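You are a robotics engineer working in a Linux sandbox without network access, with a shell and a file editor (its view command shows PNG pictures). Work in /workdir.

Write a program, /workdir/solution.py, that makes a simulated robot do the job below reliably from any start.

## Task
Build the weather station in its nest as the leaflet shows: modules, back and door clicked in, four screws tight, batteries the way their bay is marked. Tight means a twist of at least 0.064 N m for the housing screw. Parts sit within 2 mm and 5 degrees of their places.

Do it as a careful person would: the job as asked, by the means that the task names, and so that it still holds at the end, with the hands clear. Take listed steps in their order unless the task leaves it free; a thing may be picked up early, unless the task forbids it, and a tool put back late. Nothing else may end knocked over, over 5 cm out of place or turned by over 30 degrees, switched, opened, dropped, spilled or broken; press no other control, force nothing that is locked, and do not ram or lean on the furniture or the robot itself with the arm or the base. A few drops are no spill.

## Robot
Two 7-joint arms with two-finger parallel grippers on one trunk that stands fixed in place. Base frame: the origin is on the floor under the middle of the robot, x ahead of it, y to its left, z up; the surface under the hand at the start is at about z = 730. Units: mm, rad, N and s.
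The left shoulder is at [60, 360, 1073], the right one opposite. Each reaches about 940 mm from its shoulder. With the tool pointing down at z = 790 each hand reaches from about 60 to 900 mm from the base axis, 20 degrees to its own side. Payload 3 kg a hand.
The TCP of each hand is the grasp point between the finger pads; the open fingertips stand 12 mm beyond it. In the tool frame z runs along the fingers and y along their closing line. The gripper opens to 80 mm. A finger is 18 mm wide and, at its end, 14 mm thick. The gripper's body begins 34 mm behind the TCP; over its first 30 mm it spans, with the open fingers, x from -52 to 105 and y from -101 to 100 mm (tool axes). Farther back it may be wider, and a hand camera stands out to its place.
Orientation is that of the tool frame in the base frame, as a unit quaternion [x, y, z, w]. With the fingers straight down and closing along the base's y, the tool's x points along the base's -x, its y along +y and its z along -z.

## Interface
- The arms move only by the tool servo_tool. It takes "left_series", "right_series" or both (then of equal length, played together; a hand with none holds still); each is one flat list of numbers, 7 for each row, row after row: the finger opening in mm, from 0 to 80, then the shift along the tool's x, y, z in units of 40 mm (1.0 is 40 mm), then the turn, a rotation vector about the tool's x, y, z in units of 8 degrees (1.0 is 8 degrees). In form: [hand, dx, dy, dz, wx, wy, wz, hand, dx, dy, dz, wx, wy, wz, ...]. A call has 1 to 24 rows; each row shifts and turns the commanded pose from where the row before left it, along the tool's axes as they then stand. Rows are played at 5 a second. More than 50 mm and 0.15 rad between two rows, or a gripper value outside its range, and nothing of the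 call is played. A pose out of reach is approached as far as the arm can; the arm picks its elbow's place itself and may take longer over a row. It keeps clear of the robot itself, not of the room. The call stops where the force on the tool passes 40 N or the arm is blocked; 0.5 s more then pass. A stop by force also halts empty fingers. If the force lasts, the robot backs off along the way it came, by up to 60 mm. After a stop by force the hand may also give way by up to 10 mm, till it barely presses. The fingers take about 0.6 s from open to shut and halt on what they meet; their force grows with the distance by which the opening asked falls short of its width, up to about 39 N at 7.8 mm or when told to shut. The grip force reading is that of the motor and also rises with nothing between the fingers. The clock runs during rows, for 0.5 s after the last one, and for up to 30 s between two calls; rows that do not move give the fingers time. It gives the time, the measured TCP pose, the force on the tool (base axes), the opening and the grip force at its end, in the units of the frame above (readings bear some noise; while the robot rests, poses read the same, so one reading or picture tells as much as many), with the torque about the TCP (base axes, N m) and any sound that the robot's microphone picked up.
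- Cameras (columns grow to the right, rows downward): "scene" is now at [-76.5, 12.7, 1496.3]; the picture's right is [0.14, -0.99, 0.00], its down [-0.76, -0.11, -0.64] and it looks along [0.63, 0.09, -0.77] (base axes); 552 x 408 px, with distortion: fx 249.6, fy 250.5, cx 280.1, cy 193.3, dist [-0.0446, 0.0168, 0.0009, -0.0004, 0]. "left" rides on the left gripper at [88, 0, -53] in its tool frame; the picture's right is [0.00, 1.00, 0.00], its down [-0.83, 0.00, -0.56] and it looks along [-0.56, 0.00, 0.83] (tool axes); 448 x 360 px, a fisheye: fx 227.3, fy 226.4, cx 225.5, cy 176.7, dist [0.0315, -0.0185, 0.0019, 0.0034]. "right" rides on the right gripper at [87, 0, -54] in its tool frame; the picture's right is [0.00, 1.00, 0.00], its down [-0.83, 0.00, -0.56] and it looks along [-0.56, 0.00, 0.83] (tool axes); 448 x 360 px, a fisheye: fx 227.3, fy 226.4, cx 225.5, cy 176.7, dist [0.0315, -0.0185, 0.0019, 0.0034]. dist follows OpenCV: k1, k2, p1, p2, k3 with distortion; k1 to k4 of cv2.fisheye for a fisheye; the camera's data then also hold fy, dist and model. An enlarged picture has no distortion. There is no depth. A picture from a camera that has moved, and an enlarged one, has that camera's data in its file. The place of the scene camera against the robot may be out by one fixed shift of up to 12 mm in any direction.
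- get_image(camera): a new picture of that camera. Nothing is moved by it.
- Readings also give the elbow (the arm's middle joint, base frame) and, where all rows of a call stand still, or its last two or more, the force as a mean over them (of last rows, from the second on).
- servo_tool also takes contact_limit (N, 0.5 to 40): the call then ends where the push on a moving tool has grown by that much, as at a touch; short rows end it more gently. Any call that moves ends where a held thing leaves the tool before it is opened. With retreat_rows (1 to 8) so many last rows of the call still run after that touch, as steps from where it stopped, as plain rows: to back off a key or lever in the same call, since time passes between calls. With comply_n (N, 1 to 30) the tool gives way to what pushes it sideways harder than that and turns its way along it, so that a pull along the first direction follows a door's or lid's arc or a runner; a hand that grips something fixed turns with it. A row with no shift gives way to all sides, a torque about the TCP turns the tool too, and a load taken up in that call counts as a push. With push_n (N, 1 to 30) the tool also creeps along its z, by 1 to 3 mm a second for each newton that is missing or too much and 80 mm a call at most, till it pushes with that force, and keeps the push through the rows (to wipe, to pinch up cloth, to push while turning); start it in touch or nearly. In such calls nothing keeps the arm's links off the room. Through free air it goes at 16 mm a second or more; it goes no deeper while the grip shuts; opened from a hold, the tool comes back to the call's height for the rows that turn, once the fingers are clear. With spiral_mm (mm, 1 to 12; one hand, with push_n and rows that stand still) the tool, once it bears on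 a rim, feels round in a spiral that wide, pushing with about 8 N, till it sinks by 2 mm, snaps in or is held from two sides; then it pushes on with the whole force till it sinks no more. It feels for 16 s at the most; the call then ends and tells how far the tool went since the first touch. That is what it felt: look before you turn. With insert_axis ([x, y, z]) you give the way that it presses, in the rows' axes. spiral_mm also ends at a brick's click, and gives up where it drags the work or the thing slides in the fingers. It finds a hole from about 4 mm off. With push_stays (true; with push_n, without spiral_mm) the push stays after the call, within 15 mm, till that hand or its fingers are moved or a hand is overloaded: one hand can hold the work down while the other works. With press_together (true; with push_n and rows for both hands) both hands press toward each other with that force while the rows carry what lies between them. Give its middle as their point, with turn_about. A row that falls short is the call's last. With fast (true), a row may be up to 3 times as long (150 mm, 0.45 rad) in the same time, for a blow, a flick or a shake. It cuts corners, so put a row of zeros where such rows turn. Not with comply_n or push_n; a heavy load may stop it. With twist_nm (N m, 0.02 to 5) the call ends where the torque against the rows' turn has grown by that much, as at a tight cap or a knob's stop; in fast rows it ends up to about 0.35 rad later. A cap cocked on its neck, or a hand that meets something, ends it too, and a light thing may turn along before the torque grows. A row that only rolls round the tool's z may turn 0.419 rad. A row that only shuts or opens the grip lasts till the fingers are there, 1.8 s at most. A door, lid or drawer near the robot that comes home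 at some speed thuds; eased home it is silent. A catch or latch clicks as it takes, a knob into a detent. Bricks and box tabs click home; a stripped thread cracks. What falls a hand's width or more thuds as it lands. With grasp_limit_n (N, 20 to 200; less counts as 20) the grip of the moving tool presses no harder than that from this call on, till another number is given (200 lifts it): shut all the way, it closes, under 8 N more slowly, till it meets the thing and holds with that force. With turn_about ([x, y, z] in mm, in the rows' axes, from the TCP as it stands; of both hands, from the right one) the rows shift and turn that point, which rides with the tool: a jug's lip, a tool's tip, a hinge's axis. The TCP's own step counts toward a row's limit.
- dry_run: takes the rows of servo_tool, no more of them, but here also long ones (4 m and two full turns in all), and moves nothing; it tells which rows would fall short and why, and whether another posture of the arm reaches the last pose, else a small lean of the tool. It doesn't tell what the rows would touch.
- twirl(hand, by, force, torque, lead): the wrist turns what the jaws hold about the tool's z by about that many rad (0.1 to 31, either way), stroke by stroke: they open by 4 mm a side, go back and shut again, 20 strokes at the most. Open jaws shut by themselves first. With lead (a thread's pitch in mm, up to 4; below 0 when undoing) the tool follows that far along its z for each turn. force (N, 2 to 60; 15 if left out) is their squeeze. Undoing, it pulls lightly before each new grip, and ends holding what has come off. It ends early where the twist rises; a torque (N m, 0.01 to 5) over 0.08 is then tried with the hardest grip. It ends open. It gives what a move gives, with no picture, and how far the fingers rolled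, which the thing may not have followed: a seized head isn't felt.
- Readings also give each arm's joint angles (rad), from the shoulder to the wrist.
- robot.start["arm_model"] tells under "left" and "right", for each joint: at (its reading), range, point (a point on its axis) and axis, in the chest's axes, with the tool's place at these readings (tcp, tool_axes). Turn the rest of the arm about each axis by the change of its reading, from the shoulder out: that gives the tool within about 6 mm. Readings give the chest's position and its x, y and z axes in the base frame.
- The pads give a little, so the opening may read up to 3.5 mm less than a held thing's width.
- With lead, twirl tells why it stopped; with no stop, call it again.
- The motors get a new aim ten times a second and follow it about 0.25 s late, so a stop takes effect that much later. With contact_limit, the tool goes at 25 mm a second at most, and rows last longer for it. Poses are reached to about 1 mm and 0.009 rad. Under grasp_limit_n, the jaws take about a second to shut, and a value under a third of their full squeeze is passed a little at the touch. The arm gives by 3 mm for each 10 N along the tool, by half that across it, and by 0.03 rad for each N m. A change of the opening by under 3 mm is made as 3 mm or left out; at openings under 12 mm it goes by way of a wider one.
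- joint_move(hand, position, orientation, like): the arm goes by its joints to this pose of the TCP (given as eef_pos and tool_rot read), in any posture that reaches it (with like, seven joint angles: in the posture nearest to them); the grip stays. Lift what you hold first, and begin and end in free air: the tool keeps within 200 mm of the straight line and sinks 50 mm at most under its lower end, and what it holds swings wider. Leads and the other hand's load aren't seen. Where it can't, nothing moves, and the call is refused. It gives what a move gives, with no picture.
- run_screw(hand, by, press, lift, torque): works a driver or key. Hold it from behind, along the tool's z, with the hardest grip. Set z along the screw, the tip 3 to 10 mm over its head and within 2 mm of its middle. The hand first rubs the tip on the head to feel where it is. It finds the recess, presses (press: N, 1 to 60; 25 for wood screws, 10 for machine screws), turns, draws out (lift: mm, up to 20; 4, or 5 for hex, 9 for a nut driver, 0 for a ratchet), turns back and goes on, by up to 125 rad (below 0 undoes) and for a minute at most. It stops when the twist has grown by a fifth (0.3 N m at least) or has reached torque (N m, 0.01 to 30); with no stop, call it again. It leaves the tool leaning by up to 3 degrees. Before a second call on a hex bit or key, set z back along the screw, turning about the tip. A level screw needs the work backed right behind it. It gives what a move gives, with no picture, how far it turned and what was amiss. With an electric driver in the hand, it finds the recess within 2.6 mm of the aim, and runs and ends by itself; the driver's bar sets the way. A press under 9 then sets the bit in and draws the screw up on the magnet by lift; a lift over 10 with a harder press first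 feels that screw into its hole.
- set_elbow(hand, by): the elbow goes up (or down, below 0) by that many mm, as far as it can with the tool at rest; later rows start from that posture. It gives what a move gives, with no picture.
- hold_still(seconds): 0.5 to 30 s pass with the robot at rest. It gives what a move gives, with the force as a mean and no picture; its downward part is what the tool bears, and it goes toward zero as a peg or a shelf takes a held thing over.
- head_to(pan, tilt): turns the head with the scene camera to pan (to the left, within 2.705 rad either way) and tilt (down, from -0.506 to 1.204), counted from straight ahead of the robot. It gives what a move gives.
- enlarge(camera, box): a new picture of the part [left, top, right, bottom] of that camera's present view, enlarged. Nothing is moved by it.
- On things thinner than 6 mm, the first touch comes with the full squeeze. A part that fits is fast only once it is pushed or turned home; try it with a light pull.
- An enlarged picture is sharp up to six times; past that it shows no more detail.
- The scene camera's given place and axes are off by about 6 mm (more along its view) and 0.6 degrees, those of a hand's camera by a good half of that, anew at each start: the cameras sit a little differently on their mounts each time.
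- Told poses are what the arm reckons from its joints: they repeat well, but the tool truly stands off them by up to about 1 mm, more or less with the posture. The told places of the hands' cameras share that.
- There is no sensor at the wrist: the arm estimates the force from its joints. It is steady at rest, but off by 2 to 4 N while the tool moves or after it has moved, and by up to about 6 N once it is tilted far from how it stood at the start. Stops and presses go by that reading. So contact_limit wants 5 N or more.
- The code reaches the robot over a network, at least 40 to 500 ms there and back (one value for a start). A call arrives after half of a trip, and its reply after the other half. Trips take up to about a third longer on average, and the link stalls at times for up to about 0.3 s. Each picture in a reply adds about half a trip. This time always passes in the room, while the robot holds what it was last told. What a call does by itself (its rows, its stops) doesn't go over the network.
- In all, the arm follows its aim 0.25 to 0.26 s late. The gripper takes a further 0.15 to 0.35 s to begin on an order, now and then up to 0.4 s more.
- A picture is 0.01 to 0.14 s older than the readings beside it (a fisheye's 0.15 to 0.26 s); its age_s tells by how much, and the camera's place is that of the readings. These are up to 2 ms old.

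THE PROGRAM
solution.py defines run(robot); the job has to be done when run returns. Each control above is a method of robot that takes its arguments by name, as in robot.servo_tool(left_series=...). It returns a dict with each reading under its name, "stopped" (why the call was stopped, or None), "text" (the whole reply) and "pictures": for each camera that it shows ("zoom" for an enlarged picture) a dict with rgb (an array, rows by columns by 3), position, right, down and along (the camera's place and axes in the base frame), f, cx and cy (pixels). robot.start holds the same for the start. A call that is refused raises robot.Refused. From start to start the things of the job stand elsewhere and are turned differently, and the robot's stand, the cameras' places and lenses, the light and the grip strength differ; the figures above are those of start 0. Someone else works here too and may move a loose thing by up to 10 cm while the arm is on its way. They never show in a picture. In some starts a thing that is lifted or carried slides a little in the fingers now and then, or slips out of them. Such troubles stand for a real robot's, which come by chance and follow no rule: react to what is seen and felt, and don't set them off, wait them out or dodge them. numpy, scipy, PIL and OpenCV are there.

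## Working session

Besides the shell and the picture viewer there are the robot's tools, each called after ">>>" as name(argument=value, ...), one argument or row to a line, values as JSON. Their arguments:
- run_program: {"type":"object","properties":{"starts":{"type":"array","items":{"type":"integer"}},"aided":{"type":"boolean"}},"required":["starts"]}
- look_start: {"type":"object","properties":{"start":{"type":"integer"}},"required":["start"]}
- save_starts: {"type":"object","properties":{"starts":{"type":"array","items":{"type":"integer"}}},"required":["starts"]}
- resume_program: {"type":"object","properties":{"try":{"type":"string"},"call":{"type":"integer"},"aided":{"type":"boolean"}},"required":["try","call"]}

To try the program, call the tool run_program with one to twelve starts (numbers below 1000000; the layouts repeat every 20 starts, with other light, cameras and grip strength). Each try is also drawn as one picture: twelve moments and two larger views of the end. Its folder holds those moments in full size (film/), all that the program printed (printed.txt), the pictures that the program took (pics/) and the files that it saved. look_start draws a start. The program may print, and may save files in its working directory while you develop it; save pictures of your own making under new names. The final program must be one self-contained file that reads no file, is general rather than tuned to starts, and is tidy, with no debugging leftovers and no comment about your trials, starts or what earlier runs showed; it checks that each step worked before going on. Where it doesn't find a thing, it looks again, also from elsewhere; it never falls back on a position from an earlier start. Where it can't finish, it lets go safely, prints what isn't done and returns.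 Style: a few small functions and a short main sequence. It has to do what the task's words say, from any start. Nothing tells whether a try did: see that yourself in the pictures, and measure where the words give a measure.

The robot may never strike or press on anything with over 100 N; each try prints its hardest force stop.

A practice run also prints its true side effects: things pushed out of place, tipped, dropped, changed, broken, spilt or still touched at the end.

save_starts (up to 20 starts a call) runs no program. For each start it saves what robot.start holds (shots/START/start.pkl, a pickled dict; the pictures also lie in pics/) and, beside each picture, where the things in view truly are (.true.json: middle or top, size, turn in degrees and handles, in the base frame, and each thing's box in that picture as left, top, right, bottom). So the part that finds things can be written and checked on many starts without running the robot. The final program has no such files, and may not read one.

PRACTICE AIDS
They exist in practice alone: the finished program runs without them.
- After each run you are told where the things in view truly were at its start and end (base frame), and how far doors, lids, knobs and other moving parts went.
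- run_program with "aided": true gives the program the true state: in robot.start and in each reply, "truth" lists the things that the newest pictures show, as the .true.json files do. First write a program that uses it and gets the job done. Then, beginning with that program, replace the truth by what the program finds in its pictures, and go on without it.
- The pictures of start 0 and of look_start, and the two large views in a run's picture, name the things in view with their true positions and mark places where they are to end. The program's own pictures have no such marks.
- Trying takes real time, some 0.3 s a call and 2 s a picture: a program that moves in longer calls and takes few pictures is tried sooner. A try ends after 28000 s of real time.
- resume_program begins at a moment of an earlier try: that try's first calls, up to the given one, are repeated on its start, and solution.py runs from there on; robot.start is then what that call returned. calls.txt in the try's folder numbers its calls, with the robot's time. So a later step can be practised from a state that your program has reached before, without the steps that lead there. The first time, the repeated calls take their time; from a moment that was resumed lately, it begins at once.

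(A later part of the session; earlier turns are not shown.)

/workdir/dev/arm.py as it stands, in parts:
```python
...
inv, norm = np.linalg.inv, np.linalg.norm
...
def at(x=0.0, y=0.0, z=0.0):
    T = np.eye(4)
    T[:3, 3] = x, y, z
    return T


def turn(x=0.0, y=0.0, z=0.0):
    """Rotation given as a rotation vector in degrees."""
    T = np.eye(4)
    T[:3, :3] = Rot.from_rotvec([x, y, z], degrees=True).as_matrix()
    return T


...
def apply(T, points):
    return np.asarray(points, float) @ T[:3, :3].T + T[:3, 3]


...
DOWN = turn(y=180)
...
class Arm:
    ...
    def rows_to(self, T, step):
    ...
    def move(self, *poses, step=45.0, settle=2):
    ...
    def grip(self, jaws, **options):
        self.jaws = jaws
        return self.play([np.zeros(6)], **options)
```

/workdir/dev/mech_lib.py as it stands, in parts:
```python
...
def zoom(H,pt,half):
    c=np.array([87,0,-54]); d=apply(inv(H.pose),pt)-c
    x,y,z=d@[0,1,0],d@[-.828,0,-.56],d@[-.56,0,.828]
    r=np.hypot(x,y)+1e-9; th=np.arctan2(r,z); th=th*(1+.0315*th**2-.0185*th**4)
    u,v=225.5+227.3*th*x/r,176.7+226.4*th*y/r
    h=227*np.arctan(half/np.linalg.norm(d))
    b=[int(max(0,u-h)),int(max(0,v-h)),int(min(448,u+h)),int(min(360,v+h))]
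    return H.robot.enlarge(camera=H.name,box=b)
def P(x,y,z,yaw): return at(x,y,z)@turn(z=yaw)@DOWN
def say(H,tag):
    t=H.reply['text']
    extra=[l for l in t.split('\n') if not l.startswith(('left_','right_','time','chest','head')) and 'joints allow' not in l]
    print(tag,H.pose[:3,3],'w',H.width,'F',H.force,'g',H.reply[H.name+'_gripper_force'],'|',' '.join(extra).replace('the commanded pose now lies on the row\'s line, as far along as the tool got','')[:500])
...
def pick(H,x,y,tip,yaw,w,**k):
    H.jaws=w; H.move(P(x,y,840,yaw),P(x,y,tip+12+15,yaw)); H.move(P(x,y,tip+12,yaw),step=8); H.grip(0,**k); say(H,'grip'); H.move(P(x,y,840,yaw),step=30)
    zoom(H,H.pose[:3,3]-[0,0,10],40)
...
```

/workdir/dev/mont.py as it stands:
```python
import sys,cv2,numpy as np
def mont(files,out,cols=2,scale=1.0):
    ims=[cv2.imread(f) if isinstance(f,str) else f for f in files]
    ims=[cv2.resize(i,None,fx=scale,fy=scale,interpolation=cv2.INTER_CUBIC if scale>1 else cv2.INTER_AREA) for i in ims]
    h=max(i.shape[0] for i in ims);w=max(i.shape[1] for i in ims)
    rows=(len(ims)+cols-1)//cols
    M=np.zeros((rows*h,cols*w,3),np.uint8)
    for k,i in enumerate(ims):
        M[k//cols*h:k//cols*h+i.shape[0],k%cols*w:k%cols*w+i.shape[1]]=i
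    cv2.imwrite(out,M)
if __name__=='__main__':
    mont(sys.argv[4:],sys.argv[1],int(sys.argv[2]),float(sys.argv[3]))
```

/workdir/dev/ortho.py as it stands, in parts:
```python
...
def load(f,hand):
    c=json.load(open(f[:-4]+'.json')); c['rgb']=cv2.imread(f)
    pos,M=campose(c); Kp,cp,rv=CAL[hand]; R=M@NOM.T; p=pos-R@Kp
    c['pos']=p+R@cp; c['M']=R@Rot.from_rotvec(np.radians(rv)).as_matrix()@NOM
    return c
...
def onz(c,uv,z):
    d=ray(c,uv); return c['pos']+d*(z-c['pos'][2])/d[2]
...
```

View /workdir/dev/m.png

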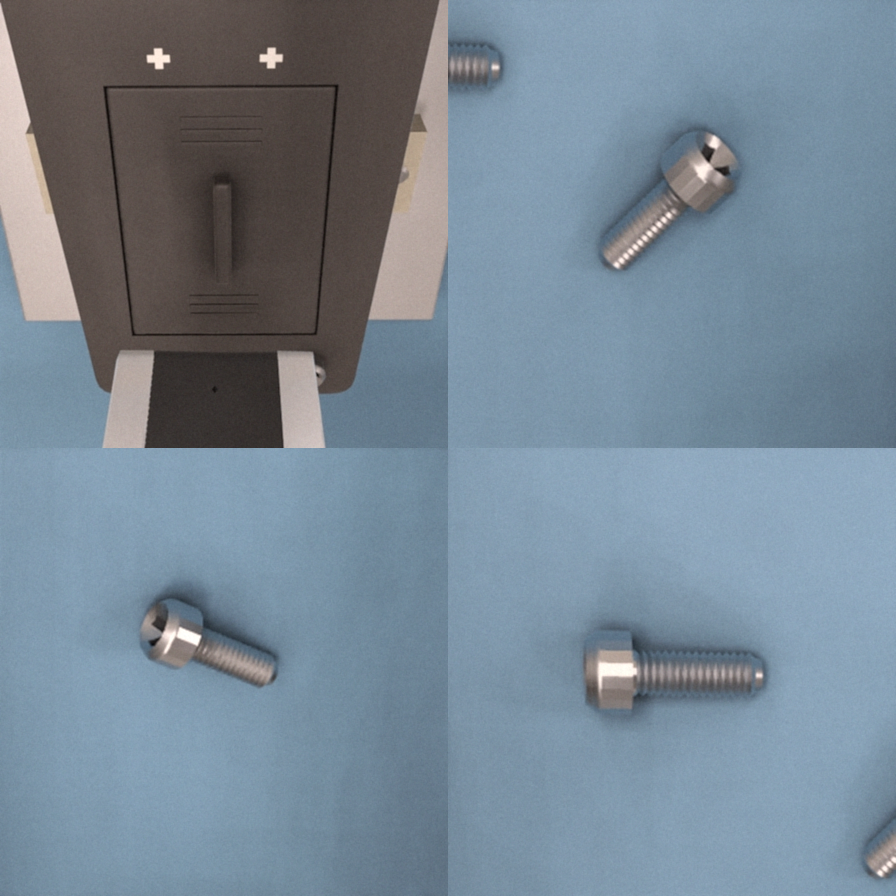

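```bash
cd /workdir; python3 - <<'EOF'
import sys; sys.path.insert(0,'dev')
from ortho import *
fs=sorted(glob.glob('runs/038_start0/pics/*zoom.png'))[-3:]
c=load(fs[1],'right'); a,b=onz(c,(152,177),742.2),onz(c,(274,224),739.6); print(a,b,np.linalg.norm(a-b))
c=load(fs[2],'right'); a,b=onz(c,(585-448,670-448),742.2),onz(c,(766-448,674-448),739.6); print(a,b,np.linalg.norm(a-b))
print(onz(c,(700-448,650-448),741),onz(c,(700-448,697-448),741),onz(c,(615-448,630-448),741.5),onz(c,(615-448,710-448),741.5),onz(c,(634-448,670-448),741.5))
EOF
tail -1 runs/038_start0/calls.txt
```

```text
[476.92  24.27 742.2 ] [463.29  32.99 739.6 ] 16.386210764262657
[490.67 -34.26 742.2 ] [474.36 -32.93 739.6 ] 16.570493135668997
[480.25 -35.68 741.  ] [480.45 -31.26 741.  ] [487.76 -37.7  741.5 ] [488.32 -30.21 741.5 ] [486.31 -34.01 741.5 ]
232 696.5 s enlarge
```

```bash
cd /workdir; cat > dev/t.py <<'EOF'
def trb(r,n='door'):
    print('    ',[(t['centre'],t['yaw'],t['tilt']) for t in r['truth'] if n in t['name'] and t['centre'][2]>790])
def run(robot):
    L,R=Arm(robot,'left'),Arm(robot,'right')
    try:
        pick(R,461.7,34,750.8-12,-32.6,14)
        A=at(450,0,930)@turn(x=80)@turn(z=90)@DOWN
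        R.move(P(450,-30,930,90),A)
        top=apply(A,[-18,0,8.4]); print(top)
        L.jaws=16; L.move(P(*top+[0,0,90],-90)); trb(zoom(L,top,25),'g screw')
        for yaw in (-90,-60,-45,-120,-135,0):
            keep=L.aim,L.yaw
            rows=L.rows_to(P(*top+[0,0,90],yaw),45)+L.rows_to(P(*top+[0,0,8],yaw),10); L.aim,L.yaw=keep
            r=robot.dry_run(left_series=[float(v) for row in rows for v in (16,*row)]); print(yaw,len(rows),r['text'][:400])
        L.move(P(*top+[0,0,30],-90),step=15); trb(zoom(L,top,25),'g screw')
        robot.enlarge(camera='scene',box=[230,80,380,230])
    except Trouble as e: print(e); print(L.reply['text'][-500:]); print(R.reply['text'][-500:])
EOF
cat dev/arm.py dev/mech_lib.py dev/t.py > solution.py
```

```text
(no output)
```

>>> resume_program(
  try="038_start0",
  call=232,
  aided=true,
)

```text
start 0: the program ran to its end; ended at 722 s after 18 calls; force stops 0; side effects: wx screw3 is still touched; picture: runs/039_start0/film.png
truly, at the start (base frame, mm): display glass middle [466.0, 350.0, 747.0], turned -90.0 degrees; backlight panel middle [550.0, 350.0, 747.0], turned -90.0 degrees; speaker middle [563.0, -278.0, 745.0], turned -109.0 degrees; main board middle [668.0, -195.0, 752.0], turned -90.0 degrees; key block middle [606.0, -220.0, 749.0], turned 24.0 degrees; radio module middle [673.0, -63.0, 745.0], turned -158.0 degrees; pressure module middle [626.0, -79.0, 744.0], turned 35.0 degrees; station back housing middle [668.0, 355.0, 750.0], turned -90.0 degrees; housing screw middle [461.0, -21.0, 741.0], turned 53.0 degrees; housing screw middle [472.0, 28.0, 741.0], turned 149.0 degrees; housing screw middle [484.0, -34.0, 741.0], turned 178.0 degrees; battery door middle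 [483.0, -160.0, 749.0], turned -90.0 degrees; black and copper battery middle [477.0, -90.0, 745.0], turned 123.0 degrees; black and copper battery middle [619.0, -320.0, 745.0], turned 78.0 degrees; screw rack middle [468.0, 150.0, 743.0], turned 0.0 degrees; glass rest middle [508.0, 350.0, 742.0], turned -90.0 degrees
truly, at the end (base frame, mm): key block middle [568.0, 74.0, 770.0], turned 91.0 degrees; station back housing middle [567.0, 75.0, 768.0], turned -89.0 degrees; housing screw middle [548.0, 181.0, 776.0], turned -79.0 degrees; housing screw middle [461.0, -20.0, 741.0], turned 108.0 degrees; housing screw middle [450.0, 11.0, 939.0], turned -76.0 degrees; housing screw middle [484.0, -35.0, 741.0], turned -127.0 degrees; battery door middle [567.0, 142.0, 781.0], turned -89.0 degrees; cross screwdriver middle [418.0, -10.0, 753.0], turned -90.0 degrees; station front housing middle [567.0, 75.0, 761.0], turned -90.0 degrees; light blue kit board middle [548.0, 75.0, 734.0], turned -90.0 degrees; assembly nest middle [567.0, 74.0, 746.0], turned -90.0 degrees; screw rack middle [468.0, 150.0, 743.0], turned 0.0 degrees; cover rest middle [483.0, -160.0, 742.0], turned -90.0 degrees; battery cradle middle [473.0, -265.0, 742.0], turned -90.0 degrees; glass rest middle [508.0, 350.0, 742.0], turned -90.0 degrees; leaflet middle [869.0, 72.0, 863.0], turned -93.0 degrees
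grip [461.7  33.6 750. ] w 1.5 F [-1.   0.  -0.4] g 39.1 | 
[450.   11.4 946.3]
     [([450.0, 11.0, 939.0], -76.0, 0)]
-90 10 every row is in reach
-60 13 every row is in reach
-45 15 every row is in reach
-120 13 every row is in reach
-135 15 every row is in reach
0 20 every row is in reach
     [([450.0, 11.0, 939.0], -76.0, 0)]
```

```bash
cd /workdir; python3 dev/mont.py dev/m.png 2 1 $(ls runs/039_start0/pics/*zoom.png | tail -4)
```

```text
(no output)
```

View /workdir/dev/m.png

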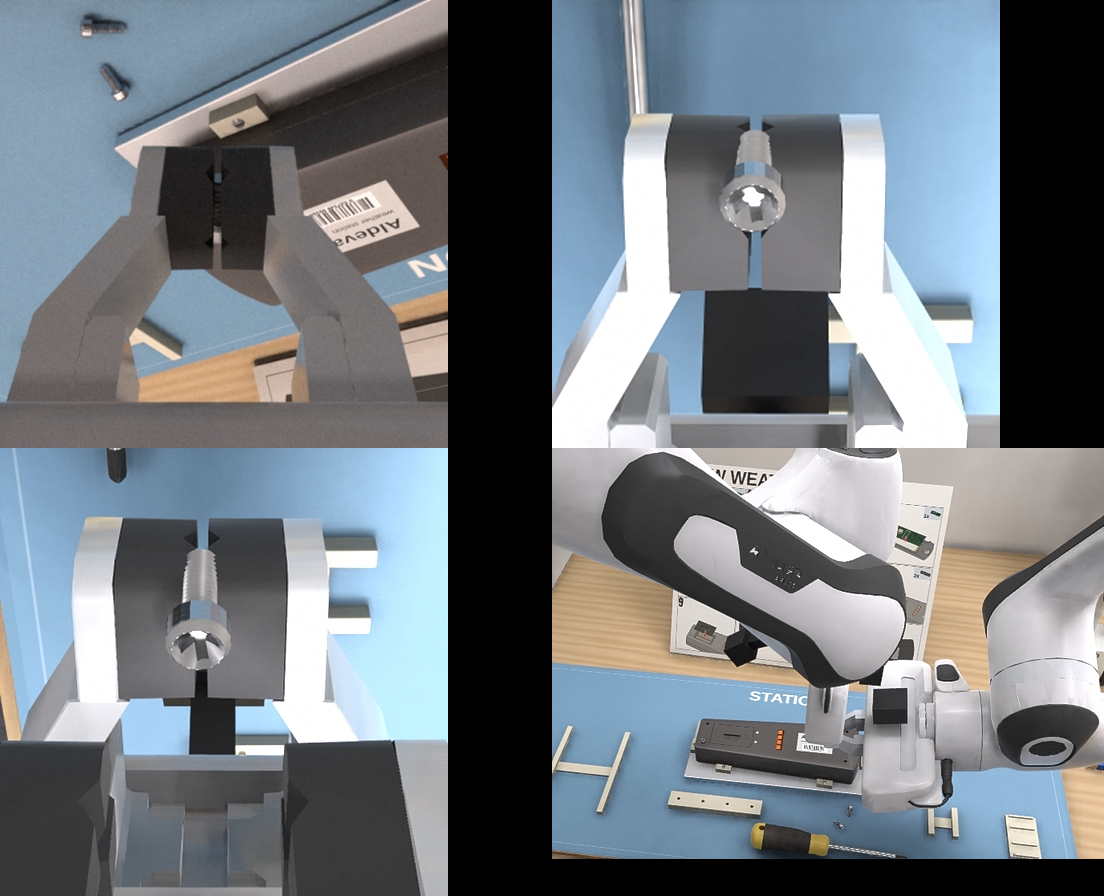

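```bash
cd /workdir; tail -1 runs/039_start0/calls.txt; cat > dev/t.py <<'EOF'
def trb(r,n='g screw'):
    print('    ',[(t['centre'],t['yaw'],t['tilt']) for t in r['truth'] if n in t['name'] and t['centre'][2]>760])
def run(robot):
    L,R=Arm(robot,'left'),Arm(robot,'right')
    try:
        R.jaws=0; L.jaws=16
        A=at(450,0,930)@turn(x=80)@turn(z=90)@DOWN; R.aim=A
        top=np.array([450,11.2,947])
        L.move(P(*top+[0,0,7.5],-90),step=6); say(L,'at'); zoom(L,top,25)
        L.grip(0); say(L,'grip'); say(R,'r'); R.grip(14); R.move(A@at(x=15),A@at(x=15,z=-60),step=15); trb(zoom(L,top,20)); R.move(P(450,-300,950,90))
        x,y=585,181
        L.move(P(x,y,850,-90),P(x,y,806,-90)); trb(zoom(L,[x,y,785],15))
        for z in (803,801,799,797,795):
            L.move(P(x,y,z,-90),step=1,settle=3); say(L,'z%d'%z)
        trb(zoom(L,[x,y,785],15))
    except Trouble as e: print(e); print(L.reply['text'][-500:]); print(R.reply['text'][-500:]); trb(zoom(L,[x,y,785],15))
EOF
cat dev/arm.py dev/mech_lib.py dev/t.py > solution.py
```

```text
250 721.9 s enlarge
```

>>> resume_program(
  try="039_start0",
  call=250,
  aided=true,
)

```text
start 0: the program ran to its end; ended at 747 s after 15 calls; force stops 0; side effects: wx screw3 is still touched; picture: runs/040_start0/film.png
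truly, at the start (base frame, mm): display glass middle [466.0, 350.0, 747.0], turned -90.0 degrees; backlight panel middle [550.0, 350.0, 747.0], turned -90.0 degrees; speaker middle [563.0, -278.0, 745.0], turned -109.0 degrees; main board middle [668.0, -195.0, 752.0], turned -90.0 degrees; key block middle [606.0, -220.0, 749.0], turned 24.0 degrees; radio module middle [673.0, -63.0, 745.0], turned -158.0 degrees; pressure module middle [626.0, -79.0, 744.0], turned 35.0 degrees; station back housing middle [668.0, 355.0, 750.0], turned -90.0 degrees; housing screw middle [461.0, -21.0, 741.0], turned 53.0 degrees; housing screw middle [472.0, 28.0, 741.0], turned 149.0 degrees; housing screw middle [484.0, -34.0, 741.0], turned 178.0 degrees; battery door middle [483.0, -160.0, 749.0], turned -90.0 degrees; black and copper battery middle [477.0, -90.0, 745.0], turned 123.0 degrees; black and copper battery middle [619.0, -320.0, 745.0], turned 78.0 degrees; screw rack middle [468.0, 150.0, 743.0], turned 0.0 degrees; glass rest middle [508.0, 350.0, 742.0], turned -90.0 degrees
truly, at the end (base frame, mm): station back housing middle [567.0, 75.0, 768.0], turned -90.0 degrees; housing screw middle [585.0, 181.0, 780.0], turned -76.0 degrees; battery door middle [567.0, 142.0, 781.0], turned -90.0 degrees; assembly nest middle [567.0, 74.0, 746.0], turned -90.0 degrees; station front housing middle [567.0, 75.0, 761.0], turned -90.0 degrees; light blue kit board middle [548.0, 75.0, 734.0], turned -90.0 degrees; screw rack middle [468.0, 150.0, 743.0], turned 0.0 degrees; glass rest middle [508.0, 350.0, 742.0], turned -90.0 degrees; battery cradle middle [473.0, -265.0, 742.0], turned -90.0 degrees; cross screwdriver middle [418.0, -10.0, 753.0], turned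 -90.0 degrees; cover rest middle [483.0, -160.0, 742.0], turned -90.0 degrees; blue plug middle [624.0, -400.0, 736.0], turned 0.0 degrees; leaflet middle [869.0, 72.0, 863.0], turned -93.0 degrees; circuit board rest middle [668.0, -195.0, 742.0], turned -90.0 degrees; red plug middle [663.0, -428.0, 736.0], turned 0.0 degrees; yellow plug middle [702.0, -400.0, 736.0], turned 0.0 degrees
at [449.6  11.3 954.3] w 16.1 F [-2.4  1.1  0.5] g 0.1 | 
grip [449.6  11.3 954.4] w 5.9 F [-2.3  1.1  0.5] g 39.3 | 
r [449.4  -0.6 929.1] w 1.5 F [-2.2 -0.5  3. ] g 38.8 | 2.71 times; it has an f, cx and cy of its own
     [([450.0, 11.0, 939.0], -76.0, 0)]
     [([584.0, 181.0, 790.0], -76.0, 0)]
z803 [584.5 181.3 803. ] w 5.9 F [-0.3  1.4 -0.4] g 39.5 | 
z801 [584.5 181.1 800.8] w 5.9 F [-0.1  1.2 -0.3] g 39.0 | 
z799 [584.5 181.3 798.5] w 5.9 F [0.3 1.1 0.1] g 39.0 | 
z797 [584.6 181.  795.5] w 5.9 F [-0.5  0.8  0.5] g 39.2 | 
z795 [584.7 181.  795.4] w 5.9 F [-0.7  1.5  3. ] g 39.3 | 
     [([585.0, 181.0, 780.0], -76.0, 0)]
```

```bash
cd /workdir; python3 dev/mont.py dev/m.png 4 0.75 $(ls runs/040_start0/pics/*zoom.png | tail -4)
```

```text
(no output)
```

View /workdir/dev/m.png

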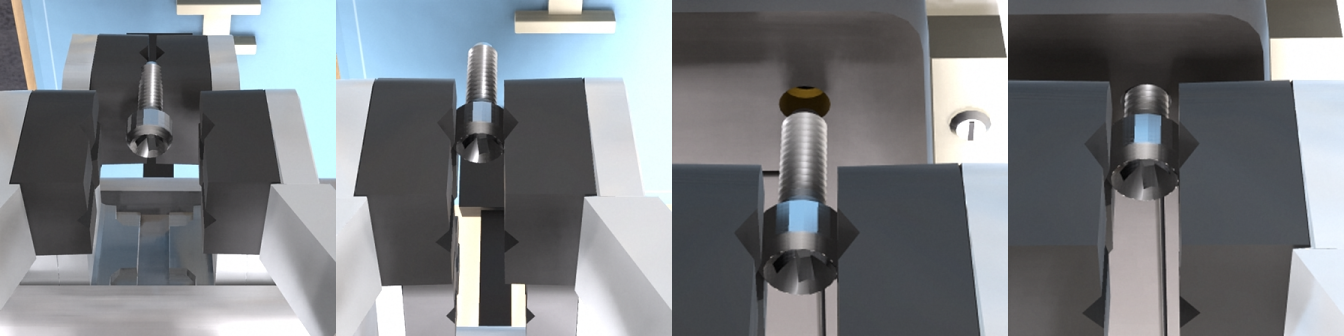

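```bash
cd /workdir; cat > dev/lay.py <<'EOF'
import json,glob,numpy as np,collections
def things(s):
    out={}
    for f in glob.glob(f'/workdir/shots/{s}/pics/*.true.json'):
        d=json.load(open(f)); d=d if isinstance(d,list) else d.get('things',d)
        for t in d: out[(t['name'],tuple(t['centre']))]=t
    return list(out.values())
if __name__=='__main__':
    R=collections.defaultdict(list)
    for s in range(20):
        T=things(s); n=[t for t in T if t['name']=='assembly nest'][0]['centre']
        for t in T: R[t['name']].append([t['centre'][0]-n[0],t['centre'][1]-n[1],t['centre'][2],t['yaw'],*t['size']])
    np.set_printoptions(precision=0,suppress=True,linewidth=170)
    for k,v in R.items():
        v=np.array(v); print(k,len(v),v[:,:4].min(0),v[:,:4].max(0),v[0,4:])
EOF
python3 dev/lay.py
```

```text
Traceback (most recent call last):
  File "/workdir/dev/lay.py", line 11, in <module>
    T=things(s); n=[t for t in T if t['name']=='assembly nest'][0]['centre']
                   ~~~~~~~~~~~~~~~~~~~~~~~~~~~~~~~~~~~~~~~~~~~~^^^
IndexError: list index out of range
```

View /workdir/shots/4/pics/000_scene.png

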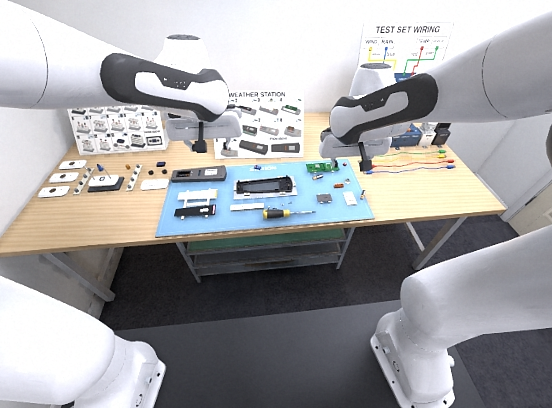

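```bash
cd /workdir; ls shots/0 shots/0/pics; head -c 600 shots/0/pics/000_scene.true.json 2>/dev/null || head -c 600 shots/0/*scene.true.json; head -3 truth.txt | cut -c1-300
```

```text
shots/0:
pics
start.pkl

shots/0/pics:
000_left.json
000_left.png
000_left.true.json
000_right.json
000_right.png
000_right.true.json
000_scene.json
000_scene.png
000_scene.true.json
{"time_s": 0.0, "things": [{"name": "display glass", "centre": [466.0, 350.0, 747.0], "size": [154.0, 50.0, 3.0], "yaw": -90.0, "tilt": 0, "foot_top_z": [746.0, 749.0], "box": [192, 198, 234, 211]}, {"name": "backlight panel", "centre": [550.0, 350.0, 747.0], "size": [154.0, 50.0, 3.0], "yaw": -90.0, "tilt": 0, "foot_top_z": [746.0, 749.0], "box": [199, 182, 239, 195]}, {"name": "speaker", "centre": [563.0, -278.0, 745.0], "size": [26.0, 26.0, 14.0], "yaw": -109.0, "tilt": 0, "foot_top_z": [738.0, 751.0], "box": [374, 200, 381, 206]}, {"name": "main board", "centre": [668.0, -195.0, 752.0], "s--- 0 [489.7, 234.4, 992.0] [504.7, -178.3, 1046.6] [0.145, 0.874] [-0.2, 0.1, 1073.2]
    backlight panel [550.0, 350.0, 747.0] [154.0, 50.0, 3.0] -90.0 0 
    battery door [483.0, -160.0, 749.0] [59.0, 38.0, 6.0] -90.0 0 
```

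```bash
cd /workdir; sed -i "s/n=\[t for t in T if t\['name'\]=='assembly nest'\]\[0\]\['centre'\]/n=[t for t in T if t['name'] in ('assembly nest','station front housing')]; n=n[0]['centre'] if n else None\n        if n is None: print('none',s); continue/" dev/lay.py; python3 dev/lay.py
```

```text
none 0
none 1
none 2
none 3
none 4
none 6
none 7
none 8
none 9
none 10
none 11
none 12
none 13
none 14
none 15
none 16
none 17
none 18
none 19
display glass 1 [-102.  275.  747.  -90.] [-102.  275.  747.  -90.] [154.  50.   3.]
backlight panel 1 [-18. 275. 747. -90.] [-18. 275. 747. -90.] [154.  50.   3.]
speaker 1 [  33. -344.  745.  100.] [  33. -344.  745.  100.] [26. 26. 14.]
main board 1 [ 100. -270.  752.  -90.] [ 100. -270.  752.  -90.] [146.  55.  12.]
key block 1 [   5. -300.  749.  -90.] [   5. -300.  749.  -90.] [12. 40. 21.]
radio module 1 [138.  -5. 745. -81.] [138.  -5. 745. -81.] [18. 30. 14.]
pressure module 1 [ -38. -422.  736.  -70.] [ -38. -422.  736.  -70.] [14. 14. 12.]
station back housing 1 [162. 339. 748. 176.] [162. 339. 748. 176.] [235.  85.  24.]
battery door 1 [ -85. -235.  749.  -90.] [ -85. -235.  749.  -90.] [59. 38.  6.]
black and copper battery 2 [-144. -245.  745. -115.] [ -35. -240.  745.  122.] [50. 14. 14.]
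battery cradle 1 [ -95. -340.  742.  -90.] [ -95. -340.  742.  -90.] [40. 68.  8.]
screw rack 1 [-100.   75.  743.    0.] [-100.   75.  743.    0.] [ 24. 128.  11.]
cover rest 1 [ -85. -235.  742.  -90.] [ -85. -235.  742.  -90.] [40. 48.  8.]
cross screwdriver 1 [-150.  -85.  753.  -90.] [-150.  -85.  753.  -90.] [204.  34.  31.]
station front housing 1 [  0.   0. 761. -90.] [  0.   0. 761. -90.] [235.  85.  31.]
```

```bash
cd /workdir; python3 - <<'EOF'
import pickle,glob,collections,numpy as np,sys
sys.path.insert(0,'dev')
from lay import things
print(sorted({t['name'] for s in range(20) for t in things(s)}))
R=collections.defaultdict(list)
for f in sorted(glob.glob('runs/008_start*/log.pkl')):
    N,LOG,TR=pickle.load(open(f,'rb'))
    seen={}
    for e in LOG:
        for t in e['truth'] or []: 
            if t['size'][2]>30 or abs(t['centre'][1]-N[1])>380 : seen[t['name']]=t
    for t in seen.values(): R[t['name']].append([t['centre'][0]-N[0],t['centre'][1]-N[1],t['centre'][2],t['yaw'],*t['size']])
np.set_printoptions(precision=0,suppress=True,linewidth=170)
for k,v in R.items():
    v=np.array(v)
    if abs(v[:,1]).min()<650: print(k,len(v),v[:,:4].min(0),v[:,:4].max(0),v[0,4:])
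EOF
```

```text
['backlight panel', 'battery cradle', 'battery door', 'black and copper battery', 'circuit board rest', 'cover rest', 'cross screwdriver', 'display glass', 'glass rest', 'housing screw', 'key block', 'main board', 'pressure module', 'radio module', 'screw rack', 'speaker', 'station back housing', 'station front housing']Traceback (most recent call last):
  File "<stdin>", line 11, in <module>
TypeError: string indices must be integers, not 'str'
```

```bash
cd /workdir; cat dev/gather.py | tail -60; python3 - <<'EOF'
import pickle
N,LOG,TR=pickle.load(open('runs/008_start0/log.pkl','rb'))
for e in LOG[:12]: print(e['tag'],e['hand'],type(e['truth']),e['truth'] if isinstance(e['truth'],(str,dict)) else len(e['truth'] or []),e['pic']['rgb'].shape,e['box'])
print(len(LOG),LOG[3]['pic'].keys()); print([ (t['name'],t['centre'],t['size']) for t in TR])
EOF
```

```text
import pickle
LOG=[]
def zoom(H,pt,half,tag,truth=None):
    c=np.array([87,0,-54]); d=apply(inv(H.pose),pt)-c
    x,y,z=d@[0,1,0],d@[-.828,0,-.56],d@[-.56,0,.828]
    r=np.hypot(x,y)+1e-9; th=np.arctan2(r,z); th=th*(1+.0315*th**2-.0185*th**4)
    u,v=225.5+227.3*th*x/r,176.7+226.4*th*y/r
    h=227*np.arctan(half/np.linalg.norm(d))
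    b=[int(max(0,u-h)),int(max(0,v-h)),int(min(448,u+h)),int(min(360,v+h))]
    r=H.robot.enlarge(camera=H.name,box=b)
    LOG.append(dict(tag=tag,hand=H.name,pic=r['pictures']['zoom'],pose=H.pose,w=H.width,truth=truth,box=b))
    return r
def run(robot):
    L,A=Arm(robot,'left'),Arm(robot,'right')
    tr=list(robot.start['truth'])
    g=[t for t in tr if t['name']=='display glass'][0]['centre']
    N=np.array([g[0]+102,g[1]-275,745.])
    def go(H,p,yaw=0):
        for lean in (0,5,10,15,20,25):
            d=(np.array(p)-H.shoulder)*[1,1,0]; d/=norm(d)
            T=at(*p)@turn(*np.cross(d,[0,0,1])*lean)@turn(z=yaw)@DOWN
            if H.stretch(T)<700: break
        try: H.move(T)
        except Trouble as e: print('trouble',e,p,H.stretch(T),H.reply['text'][-300:])
    for H in (L,A): zoom(H,apply(H.pose,[-30,0,250]),420,'start')
    for H,O,sg in ((L,A,1),(A,L,-1)):
        go(O,[400,-sg*450,1000])
        for yaw,dz,dx in ((0,220,0),(0,100,-20),(-sg*80,150,0)):
            go(H,N+[dx,sg*20,dz],yaw)
            zoom(H,N+[0,0,20],135,'nest')
        go(H,N+[-60,0,110]); H.grip(0); H.move(H.aim)
        zoom(H,apply(H.pose,[0,0,2]),20,'pad'); H.grip(80)
        for c in ([[0,290],[-100,0]] if sg>0 else [[0,-290],[0,-50]]):
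            go(H,N+[c[0],c[1],230 if c[0]==0 else 120]); r=zoom(H,N+[*c,0],260 if c[0]==0 else 170,'survey'); tr+=r.get('truth',[])
        done=[]
        for t in tr:
            left=t['name'] in('display glass','backlight panel','station back housing','housing screw')
            if left!=(sg>0) or any(w in t['name'] for w in('rest','rack','cradle','driver','front','nest','kit','leaflet')): continue
            if any(norm(np.array(t['centre'])-c)<3 for c in done) or t['name'] not in ('display glass','backlight panel','station back housing','housing screw','speaker','main board','key block','radio module','pressure module','battery door','black and copper battery'): continue
            c=np.array(t['centre']); done.append(c); half=norm(t['size'])/2
            go(H,c+[0,0,120]); zoom(H,c,half+20,'hover',t)
            if c[0]<N[0]+110:
                go(H,c+[0,0,45]); zoom(H,c,half+8,'near',t); go(H,c+[0,0,90])
    pickle.dump((N,LOG,tr),open('log.pkl','wb'))
start left <class 'NoneType'> 0 (448, 448, 3) [18, 0, 432, 331]
start right <class 'NoneType'> 0 (448, 448, 3) [18, 0, 432, 331]
nest left <class 'NoneType'> 0 (448, 448, 3) [102, 11, 313, 222]
nest left <class 'NoneType'> 0 (448, 448, 3) [48, 43, 349, 345]
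nest left <class 'NoneType'> 0 (448, 448, 3) [92, 32, 350, 290]
pad left <class 'NoneType'> 0 (448, 448, 3) [182, 225, 268, 311]
survey left <class 'NoneType'> 0 (448, 448, 3) [61, 0, 388, 272]
survey left <class 'NoneType'> 0 (448, 448, 3) [61, 0, 388, 311]
hover left <class 'dict'> {'name': 'display glass', 'centre': [466.0, 350.0, 747.0], 'size': [154.0, 50.0, 3.0], 'yaw': -90.0, 'tilt': 0, 'foot_top_z': [746.0, 749.0]} (448, 448, 3) [115, 38, 333, 256]
near left <class 'dict'> {'name': 'display glass', 'centre': [466.0, 350.0, 747.0], 'size': [154.0, 50.0, 3.0], 'yaw': -90.0, 'tilt': 0, 'foot_top_z': [746.0, 749.0]} (448, 448, 3) [89, 70, 359, 341]
hover left <class 'dict'> {'name': 'backlight panel', 'centre': [550.0, 350.0, 747.0], 'size': [154.0, 50.0, 3.0], 'yaw': -90.0, 'tilt': 0, 'foot_top_z': [746.0, 749.0]} (448, 448, 3) [115, 37, 333, 256]
near left <class 'dict'> {'name': 'backlight panel', 'centre': [550.0, 350.0, 747.0], 'size': [154.0, 50.0, 3.0], 'yaw': -90.0, 'tilt': 0, 'foot_top_z': [746.0, 749.0]} (448, 448, 3) [89, 70, 359, 341]
44 dict_keys(['position', 'right', 'down', 'along', 'f', 'cx', 'cy', 'age_s', 'rgb'])
[('display glass', [466.0, 350.0, 747.0], [154.0, 50.0, 3.0]), ('backlight panel', [550.0, 350.0, 747.0], [154.0, 50.0, 3.0]), ('speaker', [563.0, -278.0, 745.0], [26.0, 26.0, 14.0]), ('main board', [668.0, -195.0, 752.0], [146.0, 55.0, 12.0]), ('key block', [606.0, -220.0, 749.0], [12.0, 40.0, 21.0]), ('radio module', [673.0, -63.0, 745.0], [18.0, 30.0, 14.0]), ('pressure module', [626.0, -79.0, 744.0], [14.0, 14.0, 12.0]), ('station back housing', [668.0, 355.0, 750.0], [235.0, 85.0, 24.0]), ('housing screw', [461.0, -21.0, 741.0], [7.0, 7.0, 16.0]), ('housing screw', [472.0, 28.0, 741.0], [7.0, 7.0, 16.0]), ('housing screw', [484.0, -34.0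, 741.0], [7.0, 7.0, 16.0]), ('battery door', [483.0, -160.0, 749.0], [59.0, 38.0, 6.0]), ('black and copper battery', [477.0, -90.0, 745.0], [50.0, 14.0, 14.0]), ('black and copper battery', [619.0, -320.0, 745.0], [50.0, 14.0, 14.0]), ('screw rack', [468.0, 150.0, 743.0], [24.0, 128.0, 11.0]), ('glass rest', [508.0, 350.0, 742.0], [98.0, 150.0, 8.0]), ('display glass', [466.0, 350.0, 747.0], [154.0, 50.0, 3.0]), ('backlight panel', [550.0, 350.0, 747.0], [154.0, 50.0, 3.0]), ('speaker', [563.0, -278.0, 745.0], [26.0, 26.0, 14.0]), ('main board', [668.0, -195.0, 752.0], [146.0, 55.0, 12.0]), ('key block', [606.0, -220.0, 749.0], [12.0, 40.0, 21.0]), ('radio module', [673.0, -63.0, 745.0], [18.0, 30.0, 14.0]), ('pressure module', [626.0, -79.0, 744.0], [14.0, 14.0, 12.0]), ('station back housing', [668.0, 355.0, 750.0], [235.0, 85.0, 24.0]), ('housing screw', [468.0, 201.0, 750.0], [7.0, 7.0, 16.0]), ('housing screw', [461.0, -21.0, 741.0], [7.0, 7.0, 16.0]), ('housing screw', [472.0, 28.0, 741.0], [7.0, 7.0, 16.0]), ('housing screw', [484.0, -34.0, 741.0], [7.0, 7.0, 16.0]), ('battery door', [483.0, -160.0, 749.0], [59.0, 38.0, 6.0]), ('black and copper battery', [477.0, -90.0, 745.0], [50.0, 14.0, 14.0]), ('black and copper battery', [619.0, -320.0, 745.0], [50.0, 14.0, 14.0]), ('glass rest', [508.0, 350.0, 742.0], [98.0, 150.0, 8.0]), ('display glass', [466.0, 350.0, 747.0], [154.0, 50.0, 3.0]), ('backlight panel', [550.0, 350.0, 747.0], [154.0, 50.0, 3.0]), ('speaker', [563.0, -278.0, 745.0], [26.0, 26.0, 14.0]), ('main board', [668.0, -195.0, 752.0], [146.0, 55.0, 12.0]), ('key block', [606.0, -220.0, 749.0], [12.0, 40.0, 21.0]), ('radio module', [673.0, -63.0, 745.0], [18.0, 30.0, 14.0]), ('pressure module', [626.0, -79.0, 744.0], [14.0, 14.0, 12.0]), ('station back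 housing', [668.0, 355.0, 750.0], [235.0, 85.0, 24.0]), ('housing screw', [468.0, 201.0, 750.0], [7.0, 7.0, 16.0]), ('housing screw', [461.0, -21.0, 741.0], [7.0, 7.0, 16.0]), ('housing screw', [472.0, 28.0, 741.0], [7.0, 7.0, 16.0]), ('housing screw', [484.0, -34.0, 741.0], [7.0, 7.0, 16.0]), ('battery door', [483.0, -160.0, 749.0], [59.0, 38.0, 6.0]), ('black and copper battery', [477.0, -90.0, 745.0], [50.0, 14.0, 14.0]), ('black and copper battery', [619.0, -320.0, 745.0], [50.0, 14.0, 14.0]), ('screw rack', [468.0, 150.0, 743.0], [24.0, 128.0, 11.0]), ('display glass', [466.0, 350.0, 747.0], [154.0, 50.0, 3.0]), ('backlight panel', [550.0, 350.0, 747.0], [154.0, 50.0, 3.0]), ('speaker', [563.0, -278.0, 745.0], [26.0, 26.0, 14.0]), ('main board', [668.0, -195.0, 752.0], [146.0, 55.0, 12.0]), ('key block', [606.0, -220.0, 749.0], [12.0, 40.0, 21.0]), ('radio module', [673.0, -63.0, 745.0], [18.0, 30.0, 14.0]), ('pressure module', [626.0, -79.0, 744.0], [14.0, 14.0, 12.0]), ('station back housing', [668.0, 355.0, 750.0], [235.0, 85.0, 24.0]), ('housing screw', [461.0, -21.0, 741.0], [7.0, 7.0, 16.0]), ('housing screw', [472.0, 28.0, 741.0], [7.0, 7.0, 16.0]), ('housing screw', [484.0, -34.0, 741.0], [7.0, 7.0, 16.0]), ('battery door', [483.0, -160.0, 749.0], [59.0, 38.0, 6.0]), ('black and copper battery', [477.0, -90.0, 745.0], [50.0, 14.0, 14.0]), ('black and copper battery', [619.0, -320.0, 745.0], [50.0, 14.0, 14.0]), ('cover rest', [483.0, -160.0, 742.0], [40.0, 48.0, 8.0]), ('circuit board rest', [668.0, -195.0, 742.0], [88.0, 64.0, 8.0]), ('display glass', [466.0, 350.0, 747.0], [154.0, 50.0, 3.0]), ('backlight panel', [550.0, 350.0, 747.0], [154.0, 50.0, 3.0]), ('speaker', [563.0, -278.0, 745.0], [26.0, 26.0, 14.0]), ('main board', [668.0, -195.0, 752.0], [146.0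, 55.0, 12.0]), ('key block', [606.0, -220.0, 749.0], [12.0, 40.0, 21.0]), ('radio module', [673.0, -63.0, 745.0], [18.0, 30.0, 14.0]), ('pressure module', [626.0, -79.0, 744.0], [14.0, 14.0, 12.0]), ('station back housing', [668.0, 355.0, 750.0], [235.0, 85.0, 24.0]), ('housing screw', [468.0, 201.0, 750.0], [7.0, 7.0, 16.0]), ('housing screw', [461.0, -21.0, 741.0], [7.0, 7.0, 16.0]), ('housing screw', [472.0, 28.0, 741.0], [7.0, 7.0, 16.0]), ('housing screw', [484.0, -34.0, 741.0], [7.0, 7.0, 16.0]), ('battery door', [483.0, -160.0, 749.0], [59.0, 38.0, 6.0]), ('black and copper battery', [477.0, -90.0, 745.0], [50.0, 14.0, 14.0]), ('black and copper battery', [619.0, -320.0, 745.0], [50.0, 14.0, 14.0]), ('station front housing', [568.0, 75.0, 761.0], [235.0, 85.0, 31.0])]
```

```bash
cd /workdir; cat > dev/data.py <<'EOF'
import pickle,glob
STARTS=[0,1,2,4,5,6,8,11,13,18]
def get(s): return pickle.load(open(f'/workdir/runs/008_start{s}/log.pkl','rb'))
EOF
python3 - <<'EOF'
import sys; sys.path.insert(0,'dev')
from data import *
import collections,numpy as np,cv2
R=collections.defaultdict(list)
for s in STARTS:
    N,LOG,TR=get(s)
    for t in {t['name']:t for t in TR if t['size'][2]>32 or abs(t['centre'][1]-N[1])>450}.values(): R[t['name']].append([t['centre'][0]-N[0],t['centre'][1]-N[1],t['centre'][2],t['yaw'],*t['size']])
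np.set_printoptions(precision=0,suppress=True,linewidth=170)
for k,v in R.items():
    v=np.array(v)
    if abs(v[:,1]).min()<560: print(k,len(v),v[:,:4].min(0),v[:,:4].max(0),v[0,4:])
ims=[]
for s in (0,4):
  N,LOG,TR=get(s)
  for n in ('speaker','key block','radio module','pressure module'):
    e=[e for e in LOG if e['truth'] and e['truth']['name']==n][-1]; ims.append(cv2.resize(e['pic']['rgb'][...,::-1],(336,336),interpolation=cv2.INTER_AREA))
cv2.imwrite('dev/m.png',np.vstack([np.hstack(ims[:4]),np.hstack(ims[4:])]))
EOF
grep -a -o "leaflet middle[^;]*" -r runs/*/*.txt | head -3
```

```text
shield roof 5 [ 77. 473. 738. -90.] [ 77. 473. 738. -90.] [116.  58.  16.]
blue plug 1 [  56. -475.  736.    0.] [  56. -475.  736.    0.] [14. 12. 49.]
```

View /workdir/dev/m.png

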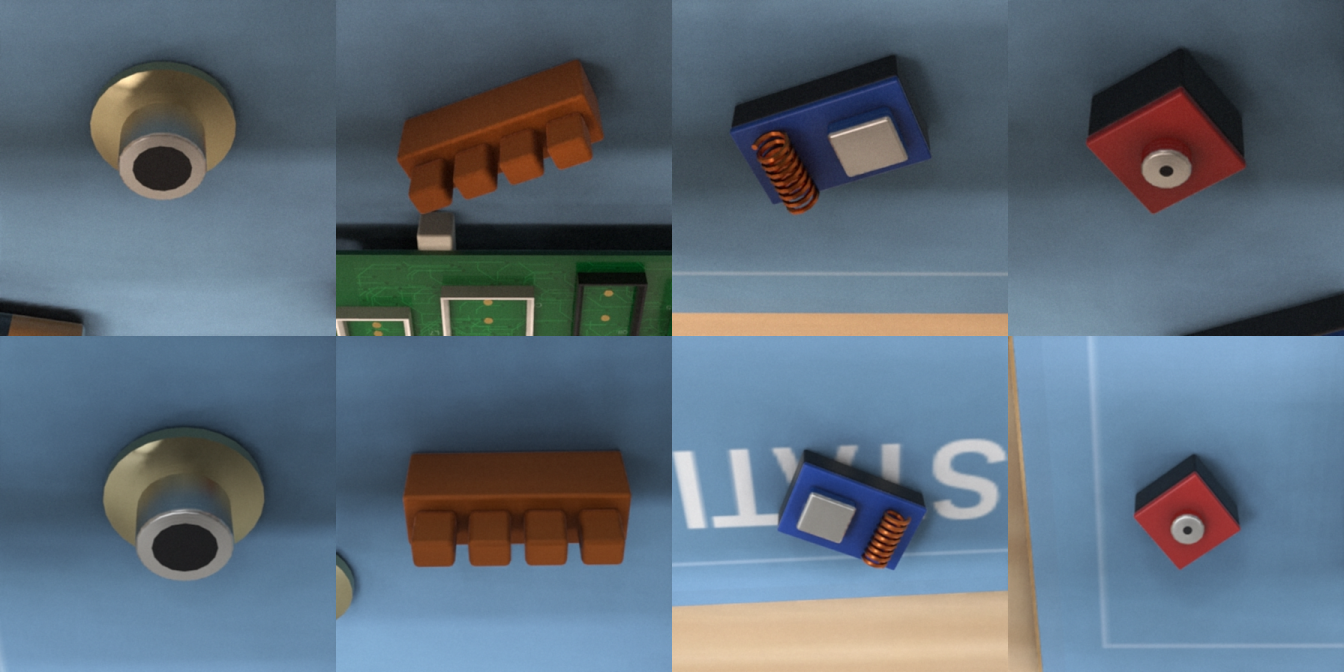

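```bash
cd /workdir; python3 - <<'EOF'
import sys; sys.path.insert(0,'dev')
from data import *
import numpy as np,cv2
def mat(rgb):
    p=rgb.reshape(-1,3).astype(float); m=(p[:,2]>p[:,0]*1.12+4)&(p[:,1]>p[:,0]*1.05)&(p[:,2]>70)
    return np.median(p[m],0).astype(int) if m.mean()>.05 else None
for s in STARTS:
    N,LOG,TR=get(s)
    for h in ('left','right'):
        E=[e for e in LOG if e['hand']==h]
        print(s,h[0],' '.join(f"{e['tag'][0]}{'%d,%d,%d'%tuple(m)}" for e in E[:5]+E[7:10] if (m:=mat(e['pic']['rgb'])) is not None))
for s in range(0,20,2):
    print(s,mat(cv2.imread(f'shots/{s}/pics/000_scene.png')[...,::-1]),end=' ')
EOF
```

```text
0 l s160,202,235 n173,216,251 n179,222,253 n149,190,224 p179,229,255 h151,194,229 n132,169,202 h144,185,218
0 r s123,146,164 n128,152,170 n109,131,147 n122,146,165 p142,170,192 h112,135,152 n98,117,135 h131,154,172
1 l s104,131,155 n104,132,158 n111,140,167 n98,126,151 p126,163,195 h98,127,152 n88,115,139 h90,116,139
1 r s123,157,192 n129,165,203 n114,147,180 n117,152,187 p145,187,231 h109,139,173 n91,117,147 h133,169,208
2 l s98,127,150 n116,146,169 n109,138,159 n98,126,146 p121,156,183 h100,128,151 n88,113,134 h94,121,141
2 r s112,143,169 n113,143,169 n115,146,172 n112,145,171 p130,167,198 h106,136,161 n89,115,138 h123,156,183
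4 l s144,183,222 n121,157,192 n127,160,195 n106,141,172 p147,194,236 h108,143,175 n108,140,171 h126,166,202
4 r s113,146,178 n112,147,179 n100,127,156 n114,152,186 p140,183,223 h114,150,183 n82,112,139 h125,162,197
5 l s125,137,149 n121,167,208 n132,169,208 n129,177,219 p115,129,142 h115,161,201 n109,144,182 h134,183,224
5 r n136,166,193 n135,164,191 n124,155,181 p163,201,231 h125,156,182 n94,121,143 h163,197,228
6 l s127,164,196 n122,157,188 n134,171,204 n106,140,169 p132,174,210 h105,140,169 n102,133,162 h117,154,186
6 r s115,153,188 n114,154,189 n104,126,156 n118,160,197 p122,131,143 h108,147,181 n88,120,151 h132,174,214
8 l n112,131,148 n113,133,150 n114,136,153 p114,138,157 h96,113,130 n91,108,125 h96,114,131
8 r s127,151,173 n137,161,184 n127,151,173 n128,154,177 p136,164,187 h111,133,153 n96,115,132 h133,158,179
11 l s102,137,167 n110,147,179 n116,148,179 n118,158,192 p133,177,218 h106,144,177 n94,123,151 h95,128,158
11 r s112,145,173 n111,142,170 n111,143,170 n110,143,171 p124,161,192 h110,141,168 n90,117,142 h134,171,203
13 l s101,132,156 n123,158,187 n136,174,204 n94,125,149 p126,167,198 h94,125,149 n95,125,150 h101,133,159
13 r s127,156,178 n119,146,167 n107,133,152 n108,135,155 p143,177,204 h100,124,143 n92,115,134 h136,166,189
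18 l s153,170,188 n116,156,194 n123,143,166 n104,143,177 p136,149,169 h93,128,161 n104,128,157 h110,149,185
18 r s119,155,187 n114,150,181 n131,162,193 n113,150,182 p130,145,166 h101,135,162 n91,123,152 h127,164,197
0 [119 151 177] 2 [105 136 160] 4 None 6 [105 136 162] 8 None 10 [109 134 155] 12 [114 148 177] 14 [109 143 170] 16 [118 151 180] 18 None 
```

```bash
cd /workdir; python3 - <<'EOF'
import sys; sys.path.insert(0,'dev')
from data import *
import numpy as np,cv2,pickle
np.set_printoptions(precision=3,suppress=True,linewidth=170)
N,LOG,TR=get(4)
e=LOG[4]; print({k:v for k,v in e['pic'].items() if k!='rgb'})
for e in LOG[2:9]:
    p=e['pic']; C=np.eye(4); C[:3]=np.c_[p['right'],p['down'],p['along'],p['position']]
    K=np.linalg.inv(e['pose'])@C; print(K[:3,3],K[:3,2],K[:3,0])
s=pickle.load(open('shots/4/start.pkl','rb')); print(s.keys()); print(s['left_tool_rot'],s['left_eef_pos']); print({k:v for k,v in s['pictures']['left'].items() if k!='rgb'}); print({k:v for k,v in s['pictures']['scene'].items() if k!='rgb'})
ims=[]
for s in (0,5):
  N,LOG,TR=get(s)
  for e in [e for e in LOG if e['tag']=='pad'][:1]+[e for e in LOG if e['tag']=='nest'][1:3]: ims.append(e['pic']['rgb'][...,::-1])
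cv2.imwrite('dev/m.png',np.vstack([np.hstack(ims[:3]),np.hstack(ims[3:])]))
EOF
```

```text
{'position': array([652.8,  79.7, 948.9]), 'right': array([ 0.985,  0.173, -0.002]), 'down': array([ 0.144, -0.817,  0.559]), 'along': array([ 0.095, -0.551, -0.829]), 'f': 302.4, 'cx': 230.5, 'cy': 259.1, 'age_s': 0.213}
[ 86.8   0.1 -53.3] [-0.562  0.     0.827] [0. 1. 0.]
[ 86.6   0.  -53.3] [-0.562 -0.     0.827] [-0.  1.  0.]
[ 86.444  -0.098 -53.735] [-0.561  0.001  0.827] [ 0.001  1.    -0.001]
[ 86.594  -0.287 -53.275] [-0.561 -0.001  0.828] [-0.001  1.     0.001]
[ 86.294   0.013 -53.273] [-0.561 -0.001  0.828] [-0.001  1.     0.001]
[ 86.293  -0.086 -53.673] [-0.561 -0.001  0.828] [-0.001  1.     0.001]
[ 86.694  -0.188 -53.175] [-0.561 -0.001  0.828] [-0.001  1.     0.001]
dict_keys(['stopped', 'text', 'time', 'left_eef_pos', 'left_tool_rot', 'left_contact_force', 'left_wrist_torque', 'left_opening', 'left_gripper_force', 'left_joint angles', 'left_elbow', 'right_eef_pos', 'right_tool_rot', 'right_contact_force', 'right_wrist_torque', 'right_opening', 'right_gripper_force', 'right_joint angles', 'right_elbow', 'chest position', 'chest axes', 'head pan, tilt', 'pictures', 'arm_model'])
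[0.0, 1.0, 0.0, 0.0] [544.8, 132.6, 1058.0]
{'position': array([ 458.5,  132.5, 1111.2]), 'right': array([ 0.,  1., -0.]), 'down': array([ 0.827, -0.   ,  0.562]), 'along': array([ 0.562, -0.   , -0.827]), 'f': 227.3, 'cx': 225.5, 'cy': 176.7, 'fy': 226.4, 'dist': array([ 0.032, -0.018,  0.002,  0.003]), 'model': 'fisheye', 'age_s': 0.23}
{'position': array([ -72.5,   -9.5, 1501.3]), 'right': array([-0.103, -0.995,  0.   ]), 'down': array([-0.726,  0.075, -0.683]), 'along': array([ 0.679, -0.071, -0.73 ]), 'f': 249.8, 'cx': 280.1, 'cy': 193.3, 'fy': 250.7, 'dist': array([-0.045,  0.017,  0.001, -0.   ,  0.   ]), 'model': 'radial', 'age_s': 0.024}
```

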